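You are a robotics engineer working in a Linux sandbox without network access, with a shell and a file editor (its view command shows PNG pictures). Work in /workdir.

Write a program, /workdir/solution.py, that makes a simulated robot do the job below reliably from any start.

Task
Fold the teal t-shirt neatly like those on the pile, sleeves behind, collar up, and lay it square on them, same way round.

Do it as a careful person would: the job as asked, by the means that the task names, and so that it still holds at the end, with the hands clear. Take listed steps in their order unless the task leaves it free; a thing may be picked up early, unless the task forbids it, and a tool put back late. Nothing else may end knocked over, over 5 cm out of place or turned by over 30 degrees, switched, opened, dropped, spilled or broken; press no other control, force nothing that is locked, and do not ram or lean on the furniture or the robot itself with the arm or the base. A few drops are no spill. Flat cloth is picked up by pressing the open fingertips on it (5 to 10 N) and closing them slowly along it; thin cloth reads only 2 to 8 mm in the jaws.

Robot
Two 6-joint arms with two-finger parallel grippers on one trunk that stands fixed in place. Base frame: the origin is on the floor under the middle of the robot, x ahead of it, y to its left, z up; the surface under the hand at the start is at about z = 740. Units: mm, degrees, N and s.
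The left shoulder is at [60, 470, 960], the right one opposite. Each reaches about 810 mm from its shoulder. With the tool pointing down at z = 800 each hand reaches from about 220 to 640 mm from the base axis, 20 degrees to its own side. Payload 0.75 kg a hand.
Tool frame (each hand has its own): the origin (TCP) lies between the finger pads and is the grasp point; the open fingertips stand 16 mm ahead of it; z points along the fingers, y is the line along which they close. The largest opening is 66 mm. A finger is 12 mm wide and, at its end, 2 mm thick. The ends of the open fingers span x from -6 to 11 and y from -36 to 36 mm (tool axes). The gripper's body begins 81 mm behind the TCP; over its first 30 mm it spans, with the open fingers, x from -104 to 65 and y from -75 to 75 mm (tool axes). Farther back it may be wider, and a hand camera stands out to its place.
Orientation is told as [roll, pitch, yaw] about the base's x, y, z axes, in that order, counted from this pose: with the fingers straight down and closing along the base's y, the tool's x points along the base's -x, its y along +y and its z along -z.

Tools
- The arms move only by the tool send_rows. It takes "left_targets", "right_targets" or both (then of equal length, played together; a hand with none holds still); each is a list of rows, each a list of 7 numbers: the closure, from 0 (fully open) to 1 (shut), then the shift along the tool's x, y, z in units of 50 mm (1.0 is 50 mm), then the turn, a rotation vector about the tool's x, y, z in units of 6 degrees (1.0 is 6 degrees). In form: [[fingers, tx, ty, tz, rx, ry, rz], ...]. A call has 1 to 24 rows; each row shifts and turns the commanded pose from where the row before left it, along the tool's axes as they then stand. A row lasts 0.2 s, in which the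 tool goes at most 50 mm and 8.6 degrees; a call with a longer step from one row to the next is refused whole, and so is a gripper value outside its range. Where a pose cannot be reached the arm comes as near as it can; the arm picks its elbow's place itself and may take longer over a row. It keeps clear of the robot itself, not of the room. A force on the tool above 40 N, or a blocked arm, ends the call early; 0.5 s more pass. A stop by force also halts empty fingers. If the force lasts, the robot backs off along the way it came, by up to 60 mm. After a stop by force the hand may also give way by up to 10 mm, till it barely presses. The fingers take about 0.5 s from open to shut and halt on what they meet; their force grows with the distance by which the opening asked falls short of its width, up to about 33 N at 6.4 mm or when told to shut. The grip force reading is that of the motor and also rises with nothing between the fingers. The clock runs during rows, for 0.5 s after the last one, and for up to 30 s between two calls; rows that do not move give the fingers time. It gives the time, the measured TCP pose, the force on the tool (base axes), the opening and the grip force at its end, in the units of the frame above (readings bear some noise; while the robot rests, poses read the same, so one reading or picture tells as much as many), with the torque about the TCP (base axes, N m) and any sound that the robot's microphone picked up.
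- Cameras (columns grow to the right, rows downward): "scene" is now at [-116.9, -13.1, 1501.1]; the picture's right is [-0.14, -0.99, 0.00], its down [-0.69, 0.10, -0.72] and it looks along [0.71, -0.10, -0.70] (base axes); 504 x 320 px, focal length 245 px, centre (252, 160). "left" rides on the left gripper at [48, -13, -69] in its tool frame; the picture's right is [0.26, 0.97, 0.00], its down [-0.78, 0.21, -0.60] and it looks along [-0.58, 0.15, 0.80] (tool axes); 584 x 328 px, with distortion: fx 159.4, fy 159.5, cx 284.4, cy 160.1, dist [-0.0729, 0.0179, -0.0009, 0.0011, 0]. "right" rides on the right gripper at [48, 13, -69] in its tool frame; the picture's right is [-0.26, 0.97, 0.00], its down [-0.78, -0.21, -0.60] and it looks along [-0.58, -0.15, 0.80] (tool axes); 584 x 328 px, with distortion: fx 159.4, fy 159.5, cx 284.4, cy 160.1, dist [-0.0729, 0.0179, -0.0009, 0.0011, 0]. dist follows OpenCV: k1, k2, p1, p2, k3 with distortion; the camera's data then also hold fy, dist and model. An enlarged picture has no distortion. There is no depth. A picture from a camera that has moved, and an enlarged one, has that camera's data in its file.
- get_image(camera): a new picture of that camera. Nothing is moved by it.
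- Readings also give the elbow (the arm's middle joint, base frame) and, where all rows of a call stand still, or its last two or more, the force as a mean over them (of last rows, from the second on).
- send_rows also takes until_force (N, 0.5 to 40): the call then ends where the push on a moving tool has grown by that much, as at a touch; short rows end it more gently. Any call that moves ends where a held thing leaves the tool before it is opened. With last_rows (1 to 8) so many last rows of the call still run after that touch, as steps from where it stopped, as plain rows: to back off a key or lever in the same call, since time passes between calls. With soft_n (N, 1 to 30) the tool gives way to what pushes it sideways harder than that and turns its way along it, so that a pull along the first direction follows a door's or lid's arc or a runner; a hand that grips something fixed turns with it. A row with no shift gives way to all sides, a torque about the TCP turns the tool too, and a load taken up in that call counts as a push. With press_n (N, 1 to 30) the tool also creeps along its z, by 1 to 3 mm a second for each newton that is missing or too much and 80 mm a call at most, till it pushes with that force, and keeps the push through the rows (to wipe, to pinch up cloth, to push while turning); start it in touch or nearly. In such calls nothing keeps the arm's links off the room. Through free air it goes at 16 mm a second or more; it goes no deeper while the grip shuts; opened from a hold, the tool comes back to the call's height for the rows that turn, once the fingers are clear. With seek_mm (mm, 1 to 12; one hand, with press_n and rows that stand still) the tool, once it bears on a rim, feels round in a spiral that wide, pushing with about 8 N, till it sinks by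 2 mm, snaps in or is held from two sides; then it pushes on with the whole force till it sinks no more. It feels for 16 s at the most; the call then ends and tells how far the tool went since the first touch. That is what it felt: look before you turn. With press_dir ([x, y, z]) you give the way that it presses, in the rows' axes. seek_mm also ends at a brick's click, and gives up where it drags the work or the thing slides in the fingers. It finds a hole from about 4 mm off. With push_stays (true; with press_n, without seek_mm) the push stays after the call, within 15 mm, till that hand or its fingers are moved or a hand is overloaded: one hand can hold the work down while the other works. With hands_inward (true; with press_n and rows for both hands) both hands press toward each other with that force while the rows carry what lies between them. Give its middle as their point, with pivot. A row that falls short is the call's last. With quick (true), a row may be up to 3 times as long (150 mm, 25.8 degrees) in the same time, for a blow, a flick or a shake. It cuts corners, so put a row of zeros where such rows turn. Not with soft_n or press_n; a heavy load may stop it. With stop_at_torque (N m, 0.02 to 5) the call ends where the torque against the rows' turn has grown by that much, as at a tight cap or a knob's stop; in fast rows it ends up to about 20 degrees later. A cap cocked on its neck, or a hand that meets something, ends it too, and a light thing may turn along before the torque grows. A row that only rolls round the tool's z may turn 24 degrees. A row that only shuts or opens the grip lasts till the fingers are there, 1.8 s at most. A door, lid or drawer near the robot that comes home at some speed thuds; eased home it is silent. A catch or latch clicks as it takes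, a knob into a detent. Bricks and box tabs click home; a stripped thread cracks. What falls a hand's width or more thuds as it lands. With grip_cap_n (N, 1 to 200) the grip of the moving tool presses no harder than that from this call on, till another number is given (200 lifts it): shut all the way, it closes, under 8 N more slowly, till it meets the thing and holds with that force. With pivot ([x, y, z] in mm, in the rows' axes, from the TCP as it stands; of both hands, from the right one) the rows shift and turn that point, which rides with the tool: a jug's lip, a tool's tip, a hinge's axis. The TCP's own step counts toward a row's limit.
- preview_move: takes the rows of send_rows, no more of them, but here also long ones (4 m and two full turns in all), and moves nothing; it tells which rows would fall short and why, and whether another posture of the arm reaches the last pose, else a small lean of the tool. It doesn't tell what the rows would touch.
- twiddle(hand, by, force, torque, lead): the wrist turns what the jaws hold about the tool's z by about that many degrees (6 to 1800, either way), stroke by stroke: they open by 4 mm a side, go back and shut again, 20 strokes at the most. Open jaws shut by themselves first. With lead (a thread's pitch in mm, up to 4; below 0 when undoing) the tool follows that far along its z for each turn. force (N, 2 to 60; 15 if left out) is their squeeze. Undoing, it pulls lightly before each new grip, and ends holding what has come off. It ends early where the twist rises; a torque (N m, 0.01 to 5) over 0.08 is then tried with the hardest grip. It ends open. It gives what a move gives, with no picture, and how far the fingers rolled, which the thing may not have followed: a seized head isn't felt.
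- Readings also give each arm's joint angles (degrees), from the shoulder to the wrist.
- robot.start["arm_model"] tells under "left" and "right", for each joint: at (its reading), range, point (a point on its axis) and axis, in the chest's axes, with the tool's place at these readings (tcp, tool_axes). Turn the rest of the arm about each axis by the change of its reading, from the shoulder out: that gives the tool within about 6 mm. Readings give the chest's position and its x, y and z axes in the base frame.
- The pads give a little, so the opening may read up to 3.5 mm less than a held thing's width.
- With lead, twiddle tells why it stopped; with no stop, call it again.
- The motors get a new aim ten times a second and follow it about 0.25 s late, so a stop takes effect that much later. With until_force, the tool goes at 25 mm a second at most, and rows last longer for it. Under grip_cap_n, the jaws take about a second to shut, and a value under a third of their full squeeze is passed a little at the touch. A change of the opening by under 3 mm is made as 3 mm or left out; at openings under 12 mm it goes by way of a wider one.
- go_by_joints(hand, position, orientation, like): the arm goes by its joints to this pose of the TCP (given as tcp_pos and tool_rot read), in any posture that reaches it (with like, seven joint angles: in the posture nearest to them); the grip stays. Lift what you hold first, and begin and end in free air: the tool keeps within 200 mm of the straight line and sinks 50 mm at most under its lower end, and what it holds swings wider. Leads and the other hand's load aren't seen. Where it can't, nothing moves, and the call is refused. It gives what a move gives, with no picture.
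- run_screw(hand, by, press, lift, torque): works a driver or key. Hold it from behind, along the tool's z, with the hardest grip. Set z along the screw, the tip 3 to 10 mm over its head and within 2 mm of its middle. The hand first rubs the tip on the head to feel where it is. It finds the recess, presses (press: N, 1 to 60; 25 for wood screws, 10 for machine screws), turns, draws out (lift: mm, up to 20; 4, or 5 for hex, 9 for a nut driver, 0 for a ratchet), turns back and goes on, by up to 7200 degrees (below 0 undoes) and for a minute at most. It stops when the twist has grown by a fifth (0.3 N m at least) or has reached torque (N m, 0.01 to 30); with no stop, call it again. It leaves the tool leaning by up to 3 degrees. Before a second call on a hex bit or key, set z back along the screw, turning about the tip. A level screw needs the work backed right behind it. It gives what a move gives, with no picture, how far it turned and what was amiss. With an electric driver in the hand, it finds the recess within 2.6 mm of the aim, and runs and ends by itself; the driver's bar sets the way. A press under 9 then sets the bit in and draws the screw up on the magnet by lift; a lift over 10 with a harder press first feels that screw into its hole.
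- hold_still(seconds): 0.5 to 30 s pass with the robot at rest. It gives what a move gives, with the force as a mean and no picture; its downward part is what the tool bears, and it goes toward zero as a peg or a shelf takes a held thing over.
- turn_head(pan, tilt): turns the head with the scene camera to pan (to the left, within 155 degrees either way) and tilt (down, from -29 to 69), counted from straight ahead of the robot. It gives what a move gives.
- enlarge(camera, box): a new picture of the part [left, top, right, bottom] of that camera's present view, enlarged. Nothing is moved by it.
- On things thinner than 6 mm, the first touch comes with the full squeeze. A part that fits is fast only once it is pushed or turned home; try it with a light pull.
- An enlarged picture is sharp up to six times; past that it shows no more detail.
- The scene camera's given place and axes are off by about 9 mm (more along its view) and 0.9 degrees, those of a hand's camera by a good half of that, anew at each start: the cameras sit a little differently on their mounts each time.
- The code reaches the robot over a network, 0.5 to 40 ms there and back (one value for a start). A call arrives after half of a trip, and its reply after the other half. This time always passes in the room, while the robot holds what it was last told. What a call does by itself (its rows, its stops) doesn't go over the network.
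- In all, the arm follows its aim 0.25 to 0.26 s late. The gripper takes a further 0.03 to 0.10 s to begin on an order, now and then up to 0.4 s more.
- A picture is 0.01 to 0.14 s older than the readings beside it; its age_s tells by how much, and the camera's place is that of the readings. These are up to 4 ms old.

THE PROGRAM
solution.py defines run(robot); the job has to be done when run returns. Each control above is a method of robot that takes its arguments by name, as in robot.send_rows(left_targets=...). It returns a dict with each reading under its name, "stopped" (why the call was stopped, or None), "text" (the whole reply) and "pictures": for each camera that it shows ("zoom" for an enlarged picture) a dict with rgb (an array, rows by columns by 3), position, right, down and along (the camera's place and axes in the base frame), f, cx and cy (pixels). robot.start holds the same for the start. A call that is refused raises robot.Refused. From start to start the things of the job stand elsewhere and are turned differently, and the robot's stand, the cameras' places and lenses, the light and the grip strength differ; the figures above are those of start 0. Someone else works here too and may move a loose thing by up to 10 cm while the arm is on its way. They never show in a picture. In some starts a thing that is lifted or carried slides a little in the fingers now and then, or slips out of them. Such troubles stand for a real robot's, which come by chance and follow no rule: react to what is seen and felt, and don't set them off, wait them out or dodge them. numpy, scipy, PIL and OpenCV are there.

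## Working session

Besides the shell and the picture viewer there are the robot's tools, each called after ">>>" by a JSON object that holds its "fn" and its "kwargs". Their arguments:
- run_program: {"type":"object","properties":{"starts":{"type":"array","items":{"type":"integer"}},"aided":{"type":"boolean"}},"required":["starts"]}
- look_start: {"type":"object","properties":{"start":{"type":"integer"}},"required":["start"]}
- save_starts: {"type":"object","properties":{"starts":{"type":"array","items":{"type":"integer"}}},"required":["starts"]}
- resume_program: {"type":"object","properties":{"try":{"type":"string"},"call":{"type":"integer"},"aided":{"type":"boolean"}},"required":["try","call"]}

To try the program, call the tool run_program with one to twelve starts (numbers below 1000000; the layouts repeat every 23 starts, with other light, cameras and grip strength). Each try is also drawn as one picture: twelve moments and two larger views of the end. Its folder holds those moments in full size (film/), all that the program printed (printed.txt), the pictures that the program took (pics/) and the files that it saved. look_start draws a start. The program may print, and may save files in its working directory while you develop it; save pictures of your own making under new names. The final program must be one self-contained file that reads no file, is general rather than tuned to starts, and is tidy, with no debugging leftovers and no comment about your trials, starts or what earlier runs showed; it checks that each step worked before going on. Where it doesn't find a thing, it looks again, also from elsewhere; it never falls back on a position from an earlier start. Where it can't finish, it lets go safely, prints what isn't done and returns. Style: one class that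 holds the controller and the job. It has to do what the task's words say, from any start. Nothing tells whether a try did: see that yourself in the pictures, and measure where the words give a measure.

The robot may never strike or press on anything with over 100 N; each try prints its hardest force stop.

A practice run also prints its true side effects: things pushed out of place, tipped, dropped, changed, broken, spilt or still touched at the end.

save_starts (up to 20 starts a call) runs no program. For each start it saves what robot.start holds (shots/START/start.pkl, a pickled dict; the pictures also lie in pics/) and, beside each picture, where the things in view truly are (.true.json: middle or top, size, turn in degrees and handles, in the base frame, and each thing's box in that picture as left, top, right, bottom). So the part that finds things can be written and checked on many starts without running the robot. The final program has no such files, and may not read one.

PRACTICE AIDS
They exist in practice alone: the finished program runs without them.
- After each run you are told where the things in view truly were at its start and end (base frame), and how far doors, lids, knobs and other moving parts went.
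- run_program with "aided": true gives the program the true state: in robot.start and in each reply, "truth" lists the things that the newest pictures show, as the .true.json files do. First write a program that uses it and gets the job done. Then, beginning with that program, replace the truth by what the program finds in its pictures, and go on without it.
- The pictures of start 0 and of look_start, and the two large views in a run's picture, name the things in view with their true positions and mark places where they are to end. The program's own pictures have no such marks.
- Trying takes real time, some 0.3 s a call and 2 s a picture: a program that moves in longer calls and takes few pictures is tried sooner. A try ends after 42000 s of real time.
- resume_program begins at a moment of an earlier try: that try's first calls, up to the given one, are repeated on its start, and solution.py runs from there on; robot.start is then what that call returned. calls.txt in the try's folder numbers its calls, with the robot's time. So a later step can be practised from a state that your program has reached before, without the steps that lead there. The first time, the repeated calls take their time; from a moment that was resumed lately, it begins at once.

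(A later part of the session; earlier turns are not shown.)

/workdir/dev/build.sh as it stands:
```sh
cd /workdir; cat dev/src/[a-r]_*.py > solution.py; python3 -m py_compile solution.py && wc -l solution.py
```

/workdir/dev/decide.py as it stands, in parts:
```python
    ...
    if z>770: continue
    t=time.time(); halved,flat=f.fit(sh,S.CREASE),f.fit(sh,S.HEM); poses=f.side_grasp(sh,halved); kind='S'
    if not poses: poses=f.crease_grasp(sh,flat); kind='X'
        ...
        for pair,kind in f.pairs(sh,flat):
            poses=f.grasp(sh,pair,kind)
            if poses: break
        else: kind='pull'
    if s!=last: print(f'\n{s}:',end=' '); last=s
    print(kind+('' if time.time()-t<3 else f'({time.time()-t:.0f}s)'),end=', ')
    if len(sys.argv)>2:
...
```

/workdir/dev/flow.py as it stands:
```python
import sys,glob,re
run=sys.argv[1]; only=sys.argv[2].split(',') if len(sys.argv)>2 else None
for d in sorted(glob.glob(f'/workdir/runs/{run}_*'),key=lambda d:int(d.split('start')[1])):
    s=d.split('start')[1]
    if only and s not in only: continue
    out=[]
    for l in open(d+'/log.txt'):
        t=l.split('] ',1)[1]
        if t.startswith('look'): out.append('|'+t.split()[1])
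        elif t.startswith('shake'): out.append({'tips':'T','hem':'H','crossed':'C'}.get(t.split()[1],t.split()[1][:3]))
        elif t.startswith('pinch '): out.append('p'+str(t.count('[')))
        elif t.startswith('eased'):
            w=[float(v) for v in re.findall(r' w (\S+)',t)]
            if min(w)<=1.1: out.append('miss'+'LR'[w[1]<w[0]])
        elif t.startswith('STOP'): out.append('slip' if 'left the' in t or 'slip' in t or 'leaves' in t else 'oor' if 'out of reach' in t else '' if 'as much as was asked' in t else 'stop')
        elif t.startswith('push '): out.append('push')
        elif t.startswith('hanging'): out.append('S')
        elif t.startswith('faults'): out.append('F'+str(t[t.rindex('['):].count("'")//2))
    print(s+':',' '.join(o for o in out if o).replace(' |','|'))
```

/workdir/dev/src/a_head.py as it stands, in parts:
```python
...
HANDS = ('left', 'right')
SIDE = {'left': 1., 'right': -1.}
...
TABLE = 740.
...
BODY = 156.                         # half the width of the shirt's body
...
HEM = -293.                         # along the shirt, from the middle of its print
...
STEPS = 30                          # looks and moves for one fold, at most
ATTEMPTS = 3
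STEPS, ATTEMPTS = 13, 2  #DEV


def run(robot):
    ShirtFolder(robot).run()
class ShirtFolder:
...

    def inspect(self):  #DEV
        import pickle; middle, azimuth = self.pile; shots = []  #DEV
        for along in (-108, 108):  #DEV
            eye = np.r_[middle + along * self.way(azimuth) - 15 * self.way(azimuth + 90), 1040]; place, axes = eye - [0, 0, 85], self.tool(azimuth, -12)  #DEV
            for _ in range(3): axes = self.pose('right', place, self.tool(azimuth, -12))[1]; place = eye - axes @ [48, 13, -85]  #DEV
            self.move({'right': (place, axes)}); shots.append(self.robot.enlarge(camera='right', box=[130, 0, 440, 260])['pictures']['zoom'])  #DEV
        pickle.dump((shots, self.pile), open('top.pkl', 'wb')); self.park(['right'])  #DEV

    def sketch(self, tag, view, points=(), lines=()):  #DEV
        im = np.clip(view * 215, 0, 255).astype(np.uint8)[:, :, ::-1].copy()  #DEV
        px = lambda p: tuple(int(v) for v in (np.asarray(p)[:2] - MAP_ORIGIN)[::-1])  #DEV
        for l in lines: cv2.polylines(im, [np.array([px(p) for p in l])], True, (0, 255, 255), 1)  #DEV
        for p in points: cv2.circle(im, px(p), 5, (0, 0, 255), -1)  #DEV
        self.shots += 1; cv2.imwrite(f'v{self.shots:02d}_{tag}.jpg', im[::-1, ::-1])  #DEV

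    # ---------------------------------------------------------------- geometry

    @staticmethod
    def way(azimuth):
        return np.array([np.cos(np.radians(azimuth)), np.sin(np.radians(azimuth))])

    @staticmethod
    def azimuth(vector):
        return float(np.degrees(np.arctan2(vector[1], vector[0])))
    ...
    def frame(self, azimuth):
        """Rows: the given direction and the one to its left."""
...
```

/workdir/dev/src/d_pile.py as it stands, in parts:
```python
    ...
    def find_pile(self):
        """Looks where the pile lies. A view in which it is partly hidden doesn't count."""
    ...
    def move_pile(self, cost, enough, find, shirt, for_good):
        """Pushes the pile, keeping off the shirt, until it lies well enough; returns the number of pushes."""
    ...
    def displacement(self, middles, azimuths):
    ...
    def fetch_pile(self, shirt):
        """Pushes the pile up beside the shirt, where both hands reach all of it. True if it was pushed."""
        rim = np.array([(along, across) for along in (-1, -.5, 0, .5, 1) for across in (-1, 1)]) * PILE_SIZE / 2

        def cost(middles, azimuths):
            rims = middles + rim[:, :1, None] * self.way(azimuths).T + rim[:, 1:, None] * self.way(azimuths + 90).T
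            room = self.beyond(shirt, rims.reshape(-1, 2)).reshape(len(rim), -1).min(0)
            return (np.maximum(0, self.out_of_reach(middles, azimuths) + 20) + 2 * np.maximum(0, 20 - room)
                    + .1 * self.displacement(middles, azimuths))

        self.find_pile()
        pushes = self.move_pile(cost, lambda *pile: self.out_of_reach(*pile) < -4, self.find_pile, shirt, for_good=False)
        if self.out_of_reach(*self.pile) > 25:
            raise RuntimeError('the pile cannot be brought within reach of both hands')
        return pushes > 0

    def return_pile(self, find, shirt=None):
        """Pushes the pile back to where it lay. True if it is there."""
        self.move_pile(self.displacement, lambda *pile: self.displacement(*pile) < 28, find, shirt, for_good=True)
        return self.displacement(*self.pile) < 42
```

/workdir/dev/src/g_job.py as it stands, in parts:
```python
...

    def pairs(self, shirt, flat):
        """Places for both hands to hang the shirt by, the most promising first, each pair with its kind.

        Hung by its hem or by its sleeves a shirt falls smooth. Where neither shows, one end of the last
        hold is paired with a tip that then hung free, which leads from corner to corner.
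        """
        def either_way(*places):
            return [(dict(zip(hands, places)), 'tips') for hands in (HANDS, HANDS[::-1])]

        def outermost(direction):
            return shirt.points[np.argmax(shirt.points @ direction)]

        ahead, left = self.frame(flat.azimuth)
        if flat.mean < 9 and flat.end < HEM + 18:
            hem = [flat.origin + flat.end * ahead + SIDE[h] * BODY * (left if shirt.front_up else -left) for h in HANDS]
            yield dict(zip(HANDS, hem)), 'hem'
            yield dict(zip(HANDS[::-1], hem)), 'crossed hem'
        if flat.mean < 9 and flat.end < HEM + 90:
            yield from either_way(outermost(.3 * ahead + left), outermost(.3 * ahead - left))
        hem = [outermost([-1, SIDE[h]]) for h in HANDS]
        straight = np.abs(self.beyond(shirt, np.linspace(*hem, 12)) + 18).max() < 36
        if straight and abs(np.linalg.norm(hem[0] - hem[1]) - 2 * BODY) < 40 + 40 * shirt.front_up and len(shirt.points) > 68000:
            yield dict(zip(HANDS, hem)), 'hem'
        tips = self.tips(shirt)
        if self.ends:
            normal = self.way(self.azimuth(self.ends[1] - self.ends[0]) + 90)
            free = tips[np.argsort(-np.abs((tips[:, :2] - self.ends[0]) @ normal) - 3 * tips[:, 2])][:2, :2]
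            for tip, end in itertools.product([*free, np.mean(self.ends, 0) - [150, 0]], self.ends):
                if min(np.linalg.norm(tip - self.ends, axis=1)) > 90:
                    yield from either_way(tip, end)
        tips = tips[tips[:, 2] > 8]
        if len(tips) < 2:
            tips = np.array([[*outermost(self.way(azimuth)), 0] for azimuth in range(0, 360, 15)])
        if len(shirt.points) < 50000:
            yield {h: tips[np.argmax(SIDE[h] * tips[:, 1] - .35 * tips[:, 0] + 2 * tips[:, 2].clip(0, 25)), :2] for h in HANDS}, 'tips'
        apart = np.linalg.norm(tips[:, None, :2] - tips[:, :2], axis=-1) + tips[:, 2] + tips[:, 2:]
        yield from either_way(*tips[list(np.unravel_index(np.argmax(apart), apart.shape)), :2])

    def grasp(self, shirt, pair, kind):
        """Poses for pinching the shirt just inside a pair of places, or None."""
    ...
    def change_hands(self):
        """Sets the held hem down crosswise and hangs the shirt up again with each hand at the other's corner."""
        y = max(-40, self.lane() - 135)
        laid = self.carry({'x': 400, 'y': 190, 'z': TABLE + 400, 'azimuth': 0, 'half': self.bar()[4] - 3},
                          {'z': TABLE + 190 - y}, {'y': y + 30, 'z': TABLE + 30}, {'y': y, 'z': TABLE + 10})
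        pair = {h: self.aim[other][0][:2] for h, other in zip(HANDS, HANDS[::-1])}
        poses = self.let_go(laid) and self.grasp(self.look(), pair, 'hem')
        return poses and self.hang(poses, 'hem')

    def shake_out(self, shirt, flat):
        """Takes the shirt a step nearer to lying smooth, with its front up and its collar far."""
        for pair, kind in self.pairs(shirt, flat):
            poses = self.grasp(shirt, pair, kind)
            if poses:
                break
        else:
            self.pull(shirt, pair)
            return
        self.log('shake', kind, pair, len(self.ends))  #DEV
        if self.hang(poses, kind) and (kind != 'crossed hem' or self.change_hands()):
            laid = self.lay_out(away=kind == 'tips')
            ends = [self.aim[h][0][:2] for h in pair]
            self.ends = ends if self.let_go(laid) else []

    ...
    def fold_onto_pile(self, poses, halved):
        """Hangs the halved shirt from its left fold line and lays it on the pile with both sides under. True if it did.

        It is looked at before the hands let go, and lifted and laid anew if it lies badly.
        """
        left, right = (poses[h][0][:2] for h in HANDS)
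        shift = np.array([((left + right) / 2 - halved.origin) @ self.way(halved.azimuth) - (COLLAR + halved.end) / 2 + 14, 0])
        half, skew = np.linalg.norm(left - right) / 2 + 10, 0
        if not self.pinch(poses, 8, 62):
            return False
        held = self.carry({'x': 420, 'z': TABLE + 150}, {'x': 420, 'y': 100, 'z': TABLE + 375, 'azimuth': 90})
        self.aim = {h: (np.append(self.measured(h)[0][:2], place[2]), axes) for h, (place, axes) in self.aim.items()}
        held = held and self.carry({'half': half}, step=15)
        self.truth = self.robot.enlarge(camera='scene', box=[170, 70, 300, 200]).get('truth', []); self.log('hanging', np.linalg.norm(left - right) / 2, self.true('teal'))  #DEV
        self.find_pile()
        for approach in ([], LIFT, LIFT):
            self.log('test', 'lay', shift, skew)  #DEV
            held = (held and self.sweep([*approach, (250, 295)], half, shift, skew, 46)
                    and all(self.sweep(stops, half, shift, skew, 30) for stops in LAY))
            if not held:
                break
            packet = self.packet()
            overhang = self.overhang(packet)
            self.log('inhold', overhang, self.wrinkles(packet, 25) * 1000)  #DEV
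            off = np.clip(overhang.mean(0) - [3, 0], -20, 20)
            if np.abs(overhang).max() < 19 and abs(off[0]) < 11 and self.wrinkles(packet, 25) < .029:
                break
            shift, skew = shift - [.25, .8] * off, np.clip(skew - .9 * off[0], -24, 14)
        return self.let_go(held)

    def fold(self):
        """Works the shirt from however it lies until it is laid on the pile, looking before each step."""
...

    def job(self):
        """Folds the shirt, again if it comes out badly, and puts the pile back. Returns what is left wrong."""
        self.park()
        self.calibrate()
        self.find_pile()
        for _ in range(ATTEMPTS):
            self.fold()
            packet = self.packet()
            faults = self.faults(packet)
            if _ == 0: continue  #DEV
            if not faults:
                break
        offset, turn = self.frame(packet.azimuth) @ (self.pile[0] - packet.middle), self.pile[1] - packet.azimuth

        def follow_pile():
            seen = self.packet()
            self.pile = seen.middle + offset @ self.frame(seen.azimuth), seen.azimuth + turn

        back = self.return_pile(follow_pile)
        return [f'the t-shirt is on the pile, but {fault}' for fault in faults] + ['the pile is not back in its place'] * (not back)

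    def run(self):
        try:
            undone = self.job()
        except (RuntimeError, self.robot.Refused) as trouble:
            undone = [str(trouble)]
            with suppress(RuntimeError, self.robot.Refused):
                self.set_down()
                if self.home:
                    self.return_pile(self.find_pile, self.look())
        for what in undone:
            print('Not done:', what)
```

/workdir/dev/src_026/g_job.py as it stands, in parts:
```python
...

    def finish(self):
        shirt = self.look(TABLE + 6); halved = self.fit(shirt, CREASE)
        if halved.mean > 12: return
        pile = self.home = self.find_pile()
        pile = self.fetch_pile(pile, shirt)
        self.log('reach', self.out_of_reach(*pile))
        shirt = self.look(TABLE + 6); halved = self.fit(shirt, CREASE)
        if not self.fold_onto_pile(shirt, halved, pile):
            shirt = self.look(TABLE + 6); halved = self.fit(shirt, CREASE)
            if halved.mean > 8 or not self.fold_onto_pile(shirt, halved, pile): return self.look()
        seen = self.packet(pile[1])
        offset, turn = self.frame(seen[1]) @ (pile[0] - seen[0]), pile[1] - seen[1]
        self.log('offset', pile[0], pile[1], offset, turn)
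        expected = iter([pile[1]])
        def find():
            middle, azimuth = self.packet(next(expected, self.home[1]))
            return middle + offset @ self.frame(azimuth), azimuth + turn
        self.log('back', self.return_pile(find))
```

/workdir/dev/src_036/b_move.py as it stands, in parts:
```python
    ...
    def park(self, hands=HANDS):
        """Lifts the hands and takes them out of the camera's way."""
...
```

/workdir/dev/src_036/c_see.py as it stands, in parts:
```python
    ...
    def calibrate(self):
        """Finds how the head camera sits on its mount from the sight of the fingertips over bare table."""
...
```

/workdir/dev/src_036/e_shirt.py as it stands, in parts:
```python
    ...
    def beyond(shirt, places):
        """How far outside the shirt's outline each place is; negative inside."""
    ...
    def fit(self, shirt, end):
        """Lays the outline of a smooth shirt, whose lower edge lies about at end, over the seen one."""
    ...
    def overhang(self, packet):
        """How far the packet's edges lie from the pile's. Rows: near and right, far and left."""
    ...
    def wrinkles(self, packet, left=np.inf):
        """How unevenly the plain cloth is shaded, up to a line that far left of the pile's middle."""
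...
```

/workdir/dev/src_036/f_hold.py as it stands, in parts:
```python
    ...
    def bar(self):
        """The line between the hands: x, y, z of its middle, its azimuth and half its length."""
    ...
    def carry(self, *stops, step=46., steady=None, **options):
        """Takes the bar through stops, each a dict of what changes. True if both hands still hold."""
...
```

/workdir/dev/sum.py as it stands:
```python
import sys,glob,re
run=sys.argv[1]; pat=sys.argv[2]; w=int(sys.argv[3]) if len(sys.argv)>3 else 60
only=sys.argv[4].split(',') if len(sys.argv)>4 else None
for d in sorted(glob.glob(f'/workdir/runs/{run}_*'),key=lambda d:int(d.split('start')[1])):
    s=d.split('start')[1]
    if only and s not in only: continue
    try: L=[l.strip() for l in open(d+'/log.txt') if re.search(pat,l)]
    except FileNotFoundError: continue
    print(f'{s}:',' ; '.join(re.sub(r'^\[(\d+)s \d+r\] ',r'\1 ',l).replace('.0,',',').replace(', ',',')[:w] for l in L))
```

```bash
cd /workdir; cp -r dev/src dev/src_037; python3 - <<'E'
import re
def sub(f,a,b):
    p='dev/src/'+f; s=open(p).read(); assert s.count(a)==1,(f,a,s.count(a)); open(p,'w').write(s.replace(a,b))
sub('g_job.py','''        if flat.mean < 9 and flat.end < HEM + 90:
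            yield from either_way(outermost(.3 * ahead + left), outermost(.3 * ahead - left))
        hem = [outermost([-1, SIDE[h]]) for h in HANDS]
        straight = np.abs(self.beyond(shirt, np.linspace(*hem, 12)) + 18).max() < 36
        if straight and abs(np.linalg.norm(hem[0] - hem[1]) - 2 * BODY) < 40 + 40 * shirt.front_up and len(shirt.points) > 68000:
            yield dict(zip(HANDS, hem)), 'hem'
''','''        hem = [outermost([-1, SIDE[h]]) for h in HANDS]
        straight = np.abs(self.beyond(shirt, np.linspace(*hem, 12)) + 18).max() < 36
        if straight and abs(np.linalg.norm(hem[0] - hem[1]) - 2 * BODY) < 40 + 40 * shirt.front_up and len(shirt.points) > 68000:
            yield dict(zip(HANDS, hem)), 'hem'
        if flat.mean < 9 and flat.end < HEM + 90 or flat.mean < 16 and abs(flat.azimuth) < 25:
            yield from either_way(outermost(.3 * ahead + left), outermost(.3 * ahead - left))
''')
sub('g_job.py','''            for tip, end in itertools.product([*free, np.mean(self.ends, 0) - [150, 0]], self.ends):
                if min(np.linalg.norm(tip - self.ends, axis=1)) > 90:
                    yield from either_way(tip, end)
''','''            for end, tip in [*itertools.product(self.ends, free), *itertools.product(self.ends, [np.mean(self.ends, 0) - [150, 0]])]:
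                if not self.last_held(tip):
                    yield from either_way(tip, end)
''')
sub('g_job.py','''    def pairs(self, shirt, flat):''','''    def last_held(self, place):
        return any(np.linalg.norm(place - end) < 90 for end in self.ends)

    def pairs(self, shirt, flat):''')
sub('g_job.py','''        laid = self.carry({'x': 400, 'y': 190, 'z': TABLE + 400, 'azimuth': 0, 'half': self.bar()[4] - 3},
                          {'z': TABLE + 190 - y}, {'y': y + 30, 'z': TABLE + 30}, {'y': y, 'z': TABLE + 10})''','''        laid = self.carry({'x': 400, 'y': y + 60, 'z': TABLE + 410, 'azimuth': 0, 'half': self.bar()[4] - 3},
                          {'y': 190, 'z': TABLE + 180 - y}, {'y': y + 30, 'z': TABLE + 30}, {'y': y, 'z': TABLE + 10})''')
sub('g_job.py','''        """Takes the shirt a step nearer to lying smooth, with its front up and its collar far."""
        for pair, kind in self.pairs(shirt, flat):
            poses = self.grasp(shirt, pair, kind)
            if poses:
                break
''','''        """Takes the shirt a step nearer to lying smooth, front up and collar far, never by the same hold twice running."""
        for pair, kind in self.pairs(shirt, flat):
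            new = kind == 'crossed hem' or not all(map(self.last_held, pair.values()))
            if poses := new and self.grasp(shirt, pair, kind):
                break
''')
sub('g_job.py','''            if np.abs(overhang).max() < 19 and abs(off[0]) < 11 and self.wrinkles(packet, 25) < .029:
                break
            shift, skew = shift - [.25, .8] * off, np.clip(skew - .9 * off[0], -24, 14)''','''            if np.abs(overhang).max() < 19 and abs(off[0]) < 11 and np.ptp(overhang[:, 0]) < 20 and self.wrinkles(packet, 25) < .029:
                break
            shift, skew = shift - [.25, .8] * off, np.clip(skew - .7 * off[0], -24, 14)''')
sub('g_job.py','''                self.find_pile()
                self.shake_out(shirt, flat)
''','''                self.find_pile()
                if not self.return_pile(self.find_pile, shirt):
                    self.shake_out(shirt, flat)
''')
sub('d_pile.py','''        """Pushes the pile back to where it lay. True if it is there."""
        self.move_pile(self.displacement, lambda *pile: self.displacement(*pile) < 28, find, shirt, for_good=True)
        return self.displacement(*self.pile) < 42
''','''        """Pushes the pile back to where it lay, which also leaves room for spreading the shirt. True if it was pushed."""
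        return self.move_pile(self.displacement, lambda *pile: self.displacement(*pile) < 28, find, shirt, for_good=True) > 0
''')
s=open('dev/src/g_job.py').read()
a=s.index('    def job(self):'); b=s.index('    def run(self):')
s=s[:a]+'''    def finish(self):
        """Checks the laid shirt and pushes the pile back with it. Returns what is wrong with the shirt."""
        packet = self.packet()
        faults = self.faults(packet)
        offset, turn = self.frame(packet.azimuth) @ (self.pile[0] - packet.middle), self.pile[1] - packet.azimuth

        def follow_pile():
            seen = self.packet()
            self.pile = seen.middle + offset @ self.frame(seen.azimuth), seen.azimuth + turn

        self.return_pile(follow_pile)
        return faults

    def job(self):
        """Folds the shirt, again if it comes out badly. Returns what is left wrong."""
        self.park()
        self.calibrate()
        self.find_pile()
        for _ in range(ATTEMPTS):
            self.fold()
            faults = self.finish()
            if not faults:
                break
        return [f'the t-shirt is on the pile, but {fault}' for fault in faults]

'''+s[b:]
s=s.replace('''        for what in undone:
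''','''        if self.home and self.displacement(*self.pile) > 42:
            undone.append('the pile is not back in its place')
        for what in undone:
''')
open('dev/src/g_job.py','w').write(s)
sub('a_head.py',"STEPS, ATTEMPTS = 13, 2  #DEV\n","")
s=open('dev/src/a_head.py').read()
a=s.index('    def inspect(self):'); b=s.index('    # ---------------------------------------------------------------- geometry')
open('dev/src/a_head.py','w').write(s[:a]+s[b:])
s=open('dev/decide.py').read()
s=s.replace("f.fit(sh,S.CREASE)","f.fit(sh,S.HALVED)").replace("poses=f.grasp(sh,pair,kind)\n","poses=(kind=='crossed hem' or not all(map(f.last_held,pair.values()))) and f.grasp(sh,pair,kind)\n")
s=s.replace("    print(kind+(","    print(fn[-6:-4]+kind+(")
open('dev/decide.py','w').write(s)
E
sh dev/build.sh; grep -n sketch dev/src/*.py; (python3 dev/decide.py 037 > /tmp/d37.txt &  python3 dev/decide.py 036 > /tmp/d36.txt & python3 dev/decide.py 035 > /tmp/d35.txt; wait); cat /tmp/d37.txt /tmp/d36.txt /tmp/d35.txt
```

```text
991 solution.py

4: 01tips, 02hem, 03X, 04S, 05S, 08pull, 10tips, 11tips, 12tips, 13hem, 14tips, 15hem, 16crossed hem, 17tips, 18tips, 19hem, 20hem, 21X, 22S, 23S, 
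6: 01tips, 02hem, 03X, 04S, 05S, 08tips, 10tips, 11tips, 12hem, 13tips, 14hem, 15hem, 16X, 17S, 
8: 01tips, 02hem, 03X, 04S, 05S, 08pull, 10tips, 11tips, 12tips, 13tips, 14tips, 15tips, 16tips, 17hem, 18tips, 19tips, 20hem, 21X, 22S, 
9: 01tips, 02hem, 03X, 04S, 05S, 09tips, 11tips, 12tips, 13tips, 14tips, 15tips, 16hem, 17tips, 18tips, 19hem, 20crossed hem, 21tips, 22tips, 23tips, 24tips, 
10: 01pull, 02tips, 03hem, 04X, 05S, 06S, 09tips, 11tips, 12tips, 13tips, 14tips, 15hem, 16crossed hem, 17hem, 18tips, 19hem, 20hem, 21hem, 22hem, 23hem, 24X, 
11: 01tips, 02hem, 03X, 04S, 05S, 09tips, 11tips, 12tips, 13tips, 14tips, 15hem, 16crossed hem, 17tips, 18tips, 19tips, 20tips, 21tips, 22tips, 23tips, 24tips, 
12: 01tips, 02hem, 03X, 04S, 05S, 09tips, 11tips, 12tips, 13tips, 14hem, 15hem, 16X, 17S, 
15: 01tips, 02hem, 03X, 04S, 05S, 08tips, 10tips, 11tips, 12tips, 13hem, 14tips, 15hem, 16X, 17S, 
17: 01tips, 02hem, 03X, 04S, 05S, 08tips, 10tips, 11tips, 12tips, 13tips, 14tips, 15hem, 16tips, 17hem, 18tips, 19hem, 20hem, 21tips, 22tips, 
19: 01tips, 02hem, 03X, 04S, 05S, 09tips, 11pull, 12tips, 13tips, 14hem, 15tips, 16hem, 17hem, 18X, 19S, 
24: 01tips, 02hem, 03X, 04S, 05S, 08tips, 10tips, 11tips, 12hem, 13tips, 14hem, 15tips, 16tips, 17hem, 18X, 19S, 
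33: 01pull, 02tips, 03hem, 04X, 05S, 06S, 09tips, 11tips, 12tips, 13tips, 14tips, 15tips, 16tips, 17tips, 18tips, 19tips, 20tips, 21tips, 22tips, 23tips, 
2: 01tips, 02hem, 03X, 04S, 
6: 01tips, 02hem, 03X, 04S, 05S, 
7: 01tips, 02hem, 03X, 04S, 
11: 01tips, 02hem, 03X, 04S, 
12: 01tips, 02hem, 03X, 04S, 05S, 
14: 01tips, 02hem, 03X, 04S, 
17: 01tips, 02hem, 03X, 04S, 05S, 
18: 01tips, 02hem, 03X, 04S, 05S, 
19: 01tips, 02hem, 03X, 04S, 05S, 
24: 01tips, 02hem, 03X, 04S, 05S, 
31: 01tips, 02hem, 03X, 04S, 05S, 
33: 01pull, 02tips, 03hem, 04hem, 05X, 06S, 07S, 
0: 01tips, 02hem, 03X, 04S, 05S, 
1: 01tips, 02hem, 03X, 04S, 05S, 
3: 01tips, 02hem, 03X, 04S, 05S, 
4: 01tips, 02hem, 03X, 04S, 05S, 
5: 01tips, 02hem, 03X, 04S, 05S, 
6: 01tips, 02hem, 03X, 04S, 05S, 
8: 01tips, 02hem, 03X, 04S, 05S, 
9: 01tips, 02hem, 03X, 04S, 05S, 
10: 01pull, 02tips, 03hem, 04X, 05S, 06S, 
13: 01tips, 02hem, 03X, 04S, 05S, 
15: 01tips, 02hem, 03X, 04S, 05S, 
16: 01tips, 02hem, 03X, 04S, 05S, 
```

```bash
cd /workdir; python3 dev/flow.py 036 33; python3 - <<'E'
def sub(f,a,b):
    p='dev/src/'+f; s=open(p).read(); assert s.count(a)==1,(f,a,s.count(a)); open(p,'w').write(s.replace(a,b))
sub('a_head.py',"ATTEMPTS = 3\n","ATTEMPTS = 3\nSTEPS, ATTEMPTS = 17, 2  #DEV\n")
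sub('g_job.py',"            faults = self.finish()\n","            faults = self.finish()\n            if _ == 0: continue  #DEV\n")
E
sh dev/build.sh; cat dev/mock2.py | head -80; timeout 500 python3 dev/mock2.py | tail -20
```

```text
33: |1 p1 missR|2 T p2|3 H p2 missL|4 H p2|5 p2 oor|6 push|7 p2 S|8|9 F0 push|10 push|11
993 solution.py
import sys;sys.path.insert(0,'/workdir/dev')
from mock import *
class Refused(Exception): pass
Mock.Refused=Refused
def go(pile,pics,method,variant=0):
    os.chdir('/tmp'); m=Mock(); f=S.ShirtFolder(m); f.sketch=lambda *a,**k:None
    f.say=lambda t:print('  ',t,*[(np.round(f.aim[h][0]).tolist(),round(np.degrees(np.arccos(min(1,-f.aim[h][1][2,2]))))) for h in S.HANDS],round(f.gap(f.aim))) if t=='carried' and '-v' in sys.argv else None
    f.log=lambda *a:print(f'[{m.t:.0f}]',*[np.round(v).tolist() if isinstance(v,(np.ndarray,float)) else v for v in a][:9]) if a[0] not in ('look','fit') else None
    m.pic=pics[0][0]; f.calibrate=lambda:None; f.pile=pile; f.find_pile=lambda:None; f.overview=m.pic
    look=f.look; it=iter(pics)
    def nxt(*a,**k):
        m.pic,f.mount,f.white=next(it,pics[-1])[:3]; f.overview=m.pic
        return look(*a,**k)
    f.look=nxt; f.variant=variant; f.park(); print(getattr(f,method)()); print('time',m.t,'calls',m.calls)
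if __name__=='__main__':
    L=lambda p:pickle.load(open('/workdir/runs/'+p,'rb'))
    seq=lambda s,*n:[L(f'026_start{s}/look{k:02d}.pkl') for k in n]
    import time;t=time.time()
    go((np.array([342.,-359.]),0.),seq(10,2)+seq(16,10)+seq(16,10)+seq(0,2,3,4,5,5,5)+[L(sorted(glob.glob('/workdir/runs/026_start0/look*'))[-2][14:])],'run'); print(time.time()-t)
[408] pinch [418.0, -235.0, -27.0, 0.0]
[435] pinch [418.0, -235.0, -27.0, 0.0]
[461] pinch [418.0, -235.0, -27.0, 0.0]
[488] pinch [418.0, -235.0, -27.0, 0.0]
[514] pinch [418.0, -235.0, -27.0, 0.0]
[541] pinch [418.0, -235.0, -27.0, 0.0]
[568] pinch [418.0, -235.0, -27.0, 0.0]
[594] pinch [418.0, -235.0, -27.0, 0.0]
[621] pinch [418.0, -235.0, -27.0, 0.0]
[647] pinch [418.0, -235.0, -27.0, 0.0]
[674] pinch [418.0, -235.0, -27.0, 0.0]
[701] pinch [418.0, -235.0, -27.0, 0.0]
[727] pinch [418.0, -235.0, -27.0, 0.0]
[754] pinch [418.0, -235.0, -27.0, 0.0]
[780] pinch [418.0, -235.0, -27.0, 0.0]
Not done: the t-shirt could not be folded
Not done: the pile is not back in its place
None
time 812.0000000000007 calls 461
8.947038412094116
```

>>> {"fn": "run_program", "kwargs": {"starts": [0,1,2,3,5,7,9,11,13,14,16,18], "aided": true}}

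```text
start 0: the program ran to its end; ended at 458 s after 310 calls; force stops 0; side effects: none; picture: runs/038_start0/film.png
truly, at the start (base frame, mm): teal crew t-shirt middle [446.0, 159.0, 768.0], its own corners (two of the hem, then the upper outer ends) [[381.0, 168.0, 742.0], [421.0, 85.0, 742.0], [455.0, 63.0, 741.0], [391.0, 234.0, 741.0]], the middle of its top edge [547.0, 152.0, 742.0], 21% lying open; folded red crew t-shirt middle [342.0, -359.0, 771.0], turned -90.0 degrees; folded blue crew t-shirt middle [353.0, -367.0, 750.0], turned -92.0 degrees
truly, at the end (base frame, mm): teal crew t-shirt middle [346.0, -347.0, 793.0], its own corners (two of the hem, then the upper outer ends) [[426.0, -269.0, 783.0], [415.0, -342.0, 783.0], [352.0, -292.0, 783.0], [394.0, -376.0, 792.0]], the middle of its top edge [460.0, -344.0, 783.0], 28% lying open; folded red crew t-shirt middle [354.0, -351.0, 771.0], turned -84.0 degrees; folded blue crew t-shirt middle [367.0, -351.0, 750.0], turned -85.0 degrees

start 1: the program ran to its end; ended at 799 s after 511 calls; force stops 0; side effects: none; picture: runs/038_start1/film.png
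truly, at the start (base frame, mm): teal crew t-shirt middle [426.0, 18.0, 768.0], its own corners (two of the hem, then the upper outer ends) [[361.0, 27.0, 742.0], [400.0, -55.0, 742.0], [434.0, -78.0, 741.0], [371.0, 94.0, 741.0]], the middle of its top edge [527.0, 10.0, 742.0], 20% lying open; folded red crew t-shirt middle [323.0, -269.0, 771.0], turned -105.0 degrees; folded blue crew t-shirt middle [330.0, -280.0, 750.0], turned -108.0 degrees
truly, at the end (base frame, mm): teal crew t-shirt middle [313.0, -268.0, 793.0], its own corners (two of the hem, then the upper outer ends) [[413.0, -290.0, 783.0], [400.0, -320.0, 783.0], [340.0, -234.0, 783.0], [317.0, -317.0, 792.0]], the middle of its top edge [422.0, -298.0, 786.0], 29% lying open

start 2: the program ran to its end; ended at 499 s after 319 calls; force stops 0; side effects: none; picture: runs/038_start2/film.png
truly, at the start (base frame, mm): teal crew t-shirt middle [351.0, 133.0, 768.0], its own corners (two of the hem, then the upper outer ends) [[290.0, 159.0, 742.0], [308.0, 68.0, 742.0], [335.0, 38.0, 741.0], [317.0, 220.0, 741.0]], the middle of its top edge [447.0, 101.0, 742.0], 20% lying open; folded red crew t-shirt middle [332.0, -241.0, 771.0], turned -121.0 degrees; folded blue crew t-shirt middle [335.0, -249.0, 750.0], turned -124.0 degrees
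truly, at the end (base frame, mm): teal crew t-shirt middle [331.0, -238.0, 793.0], its own corners (two of the hem, then the upper outer ends) [[435.0, -279.0, 785.0], [395.0, -324.0, 783.0], [370.0, -239.0, 783.0], [317.0, -305.0, 798.0]], the middle of its top edge [436.0, -280.0, 790.0], 28% lying open

start 3: the program ran to its end; ended at 728 s after 481 calls; force stops 0; side effects: none; picture: runs/038_start3/film.png
truly, at the start (base frame, mm): teal crew t-shirt middle [345.0, 20.0, 768.0], its own corners (two of the hem, then the upper outer ends) [[280.0, 32.0, 742.0], [317.0, -52.0, 742.0], [350.0, -76.0, 741.0], [293.0, 98.0, 741.0]], the middle of its top edge [446.0, 10.0, 742.0], 21% lying open; folded red crew t-shirt middle [407.0, -271.0, 771.0], turned -69.0 degrees; folded blue crew t-shirt middle [420.0, -273.0, 750.0], turned -72.0 degrees
truly, at the end (base frame, mm): teal crew t-shirt middle [546.0, 45.0, 752.0], its own corners (two of the hem, then the upper outer ends) [[535.0, 171.0, 742.0], [612.0, 181.0, 742.0], [490.0, 9.0, 799.0], [472.0, 46.0, 741.0]], the middle of its top edge [426.0, -50.0, 751.0], 47% lying open
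Not done: the t-shirt could not be folded

start 5: the program ran to its end; ended at 595 s after 396 calls; force stops 0; side effects: none; picture: runs/038_start5/film.png
truly, at the start (base frame, mm): teal crew t-shirt middle [416.0, 44.0, 768.0], its own corners (two of the hem, then the upper outer ends) [[351.0, 49.0, 742.0], [397.0, -31.0, 742.0], [432.0, -51.0, 741.0], [357.0, 116.0, 741.0]], the middle of its top edge [518.0, 44.0, 742.0], 21% lying open; folded red crew t-shirt middle [360.0, -413.0, 771.0], turned -90.0 degrees
truly, at the end (base frame, mm): teal crew t-shirt middle [319.0, -431.0, 793.0], its own corners (two of the hem, then the upper outer ends) [[424.0, -423.0, 783.0], [408.0, -459.0, 783.0], [325.0, -387.0, 783.0], [358.0, -478.0, 792.0]], the middle of its top edge [432.0, -443.0, 793.0], 28% lying open; folded red crew t-shirt middle [329.0, -420.0, 771.0], turned -93.0 degrees; folded blue crew t-shirt middle [342.0, -429.0, 750.0], turned -94.0 degrees

start 7: the program ran to its end; ended at 474 s after 304 calls; force stops 0; side effects: none; picture: runs/038_start7/film.png
truly, at the start (base frame, mm): teal crew t-shirt middle [454.0, 164.0, 768.0], its own corners (two of the hem, then the upper outer ends) [[394.0, 190.0, 742.0], [410.0, 100.0, 742.0], [436.0, 69.0, 741.0], [422.0, 251.0, 741.0]], the middle of its top edge [550.0, 129.0, 742.0], 21% lying open; folded red crew t-shirt middle [369.0, -194.0, 771.0], turned -104.0 degrees; folded blue crew t-shirt middle [377.0, -206.0, 750.0], turned -106.0 degrees
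truly, at the end (base frame, mm): teal crew t-shirt middle [365.0, -188.0, 795.0], its own corners (two of the hem, then the upper outer ends) [[451.0, -222.0, 783.0], [408.0, -241.0, 786.0], [381.0, -137.0, 783.0], [399.0, -216.0, 800.0]], the middle of its top edge [470.0, -226.0, 787.0], 27% lying open

start 9: the program ran to its end; ended at 643 s after 432 calls; force stops 0; side effects: none; picture: runs/038_start9/film.png
truly, at the start (base frame, mm): teal crew t-shirt middle [484.0, 153.0, 768.0], its own corners (two of the hem, then the upper outer ends) [[420.0, 167.0, 742.0], [452.0, 82.0, 742.0], [485.0, 56.0, 741.0], [436.0, 233.0, 741.0]], the middle of its top edge [585.0, 137.0, 742.0], 20% lying open; folded red crew t-shirt middle [391.0, -245.0, 771.0], turned -83.0 degrees; folded blue crew t-shirt middle [404.0, -248.0, 750.0], turned -86.0 degrees
truly, at the end (base frame, mm): teal crew t-shirt middle [382.0, -248.0, 795.0], its own corners (two of the hem, then the upper outer ends) [[477.0, -196.0, 783.0], [468.0, -249.0, 783.0], [374.0, -180.0, 783.0], [447.0, -263.0, 791.0]], the middle of its top edge [500.0, -263.0, 783.0], 27% lying open

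start 11: the program ran to its end; ended at 670 s after 433 calls; force stops 0; side effects: none; picture: runs/038_start11/film.png
truly, at the start (base frame, mm): teal crew t-shirt middle [396.0, 158.0, 768.0], its own corners (two of the hem, then the upper outer ends) [[336.0, 185.0, 742.0], [351.0, 95.0, 742.0], [377.0, 63.0, 741.0], [365.0, 246.0, 741.0]], the middle of its top edge [491.0, 122.0, 742.0], 20% lying open; folded red crew t-shirt middle [431.0, -178.0, 771.0], turned -102.0 degrees; folded blue crew t-shirt middle [439.0, -191.0, 750.0], turned -104.0 degrees
truly, at the end (base frame, mm): teal crew t-shirt middle [424.0, -175.0, 793.0], its own corners (two of the hem, then the upper outer ends) [[524.0, -172.0, 783.0], [511.0, -204.0, 783.0], [453.0, -128.0, 783.0], [445.0, -225.0, 794.0]], the middle of its top edge [537.0, -195.0, 785.0], 28% lying open

start 13: the program ran to its end; ended at 526 s after 346 calls; force stops 0; side effects: none; picture: runs/038_start13/film.png
truly, at the start (base frame, mm): teal crew t-shirt middle [439.0, 66.0, 768.0], its own corners (two of the hem, then the upper outer ends) [[384.0, 102.0, 742.0], [385.0, 10.0, 742.0], [406.0, -25.0, 741.0], [422.0, 158.0, 741.0]], the middle of its top edge [528.0, 16.0, 742.0], 20% lying open; folded red crew t-shirt middle [450.0, -357.0, 771.0], turned -115.0 degrees
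truly, at the end (base frame, mm): teal crew t-shirt middle [431.0, -359.0, 793.0], its own corners (two of the hem, then the upper outer ends) [[553.0, -337.0, 783.0], [501.0, -398.0, 784.0], [453.0, -333.0, 782.0], [436.0, -403.0, 791.0]], the middle of its top edge [541.0, -406.0, 785.0], 28% lying open; folded red crew t-shirt middle [448.0, -358.0, 771.0], turned -114.0 degrees; folded blue crew t-shirt middle [455.0, -354.0, 750.0], turned -117.0 degrees

start 14: the program ran to its end; ended at 735 s after 458 calls; force stops 0; side effects: none; picture: runs/038_start14/film.png
truly, at the start (base frame, mm): teal crew t-shirt middle [368.0, 125.0, 768.0], its own corners (two of the hem, then the upper outer ends) [[313.0, 161.0, 742.0], [314.0, 70.0, 742.0], [335.0, 34.0, 741.0], [351.0, 217.0, 741.0]], the middle of its top edge [457.0, 75.0, 742.0], 20% lying open; folded red crew t-shirt middle [355.0, -246.0, 771.0], turned -119.0 degrees; folded blue crew t-shirt middle [359.0, -253.0, 750.0], turned -121.0 degrees
truly, at the end (base frame, mm): teal crew t-shirt middle [481.0, 51.0, 744.0], its own corners (two of the hem, then the upper outer ends) [[255.0, 210.0, 746.0], [258.0, -96.0, 752.0], [591.0, -92.0, 741.0], [569.0, 225.0, 741.0]], the middle of its top edge [678.0, 44.0, 743.0], 93% lying open
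Not done: the t-shirt could not be folded

start 16: the program ran to its end; ended at 621 s after 409 calls; force stops 0; side effects: none; picture: runs/038_start16/film.png
truly, at the start (base frame, mm): teal crew t-shirt middle [408.0, 39.0, 768.0], its own corners (two of the hem, then the upper outer ends) [[343.0, 39.0, 742.0], [395.0, -37.0, 742.0], [431.0, -55.0, 741.0], [343.0, 106.0, 741.0]], the middle of its top edge [510.0, 47.0, 742.0], 20% lying open; folded red crew t-shirt middle [383.0, -327.0, 771.0], turned -63.0 degrees; folded blue crew t-shirt middle [396.0, -332.0, 750.0], turned -65.0 degrees
truly, at the end (base frame, mm): teal crew t-shirt middle [363.0, -332.0, 794.0], its own corners (two of the hem, then the upper outer ends) [[432.0, -236.0, 783.0], [443.0, -284.0, 783.0], [367.0, -278.0, 783.0], [414.0, -348.0, 794.0]], the middle of its top edge [439.0, -257.0, 784.0], 27% lying open; folded red crew t-shirt middle [364.0, -336.0, 771.0], turned -50.0 degrees; folded blue crew t-shirt middle [376.0, -335.0, 750.0], turned -51.0 degrees

start 18: the program ran to its end; ended at 745 s after 478 calls; force stops 0; side effects: crew pile was pushed out of place; picture: runs/038_start18/film.png
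truly, at the start (base frame, mm): teal crew t-shirt middle [461.0, 157.0, 768.0], its own corners (two of the hem, then the upper outer ends) [[396.0, 159.0, 742.0], [445.0, 81.0, 742.0], [481.0, 62.0, 741.0], [399.0, 226.0, 741.0]], the middle of its top edge [563.0, 161.0, 742.0], 21% lying open; folded red crew t-shirt middle [426.0, -256.0, 771.0], turned -82.0 degrees; folded blue crew t-shirt middle [440.0, -258.0, 750.0], turned -85.0 degrees
truly, at the end (base frame, mm): teal crew t-shirt middle [383.0, 117.0, 747.0], its own corners (two of the hem, then the upper outer ends) [[513.0, -1.0, 742.0], [228.0, 75.0, 742.0], [229.0, 131.0, 741.0], [547.0, 51.0, 741.0]], the middle of its top edge [349.0, 2.0, 742.0], 51% lying open
Not done: the t-shirt could not be folded
Not done: the pile is not back in its place
```

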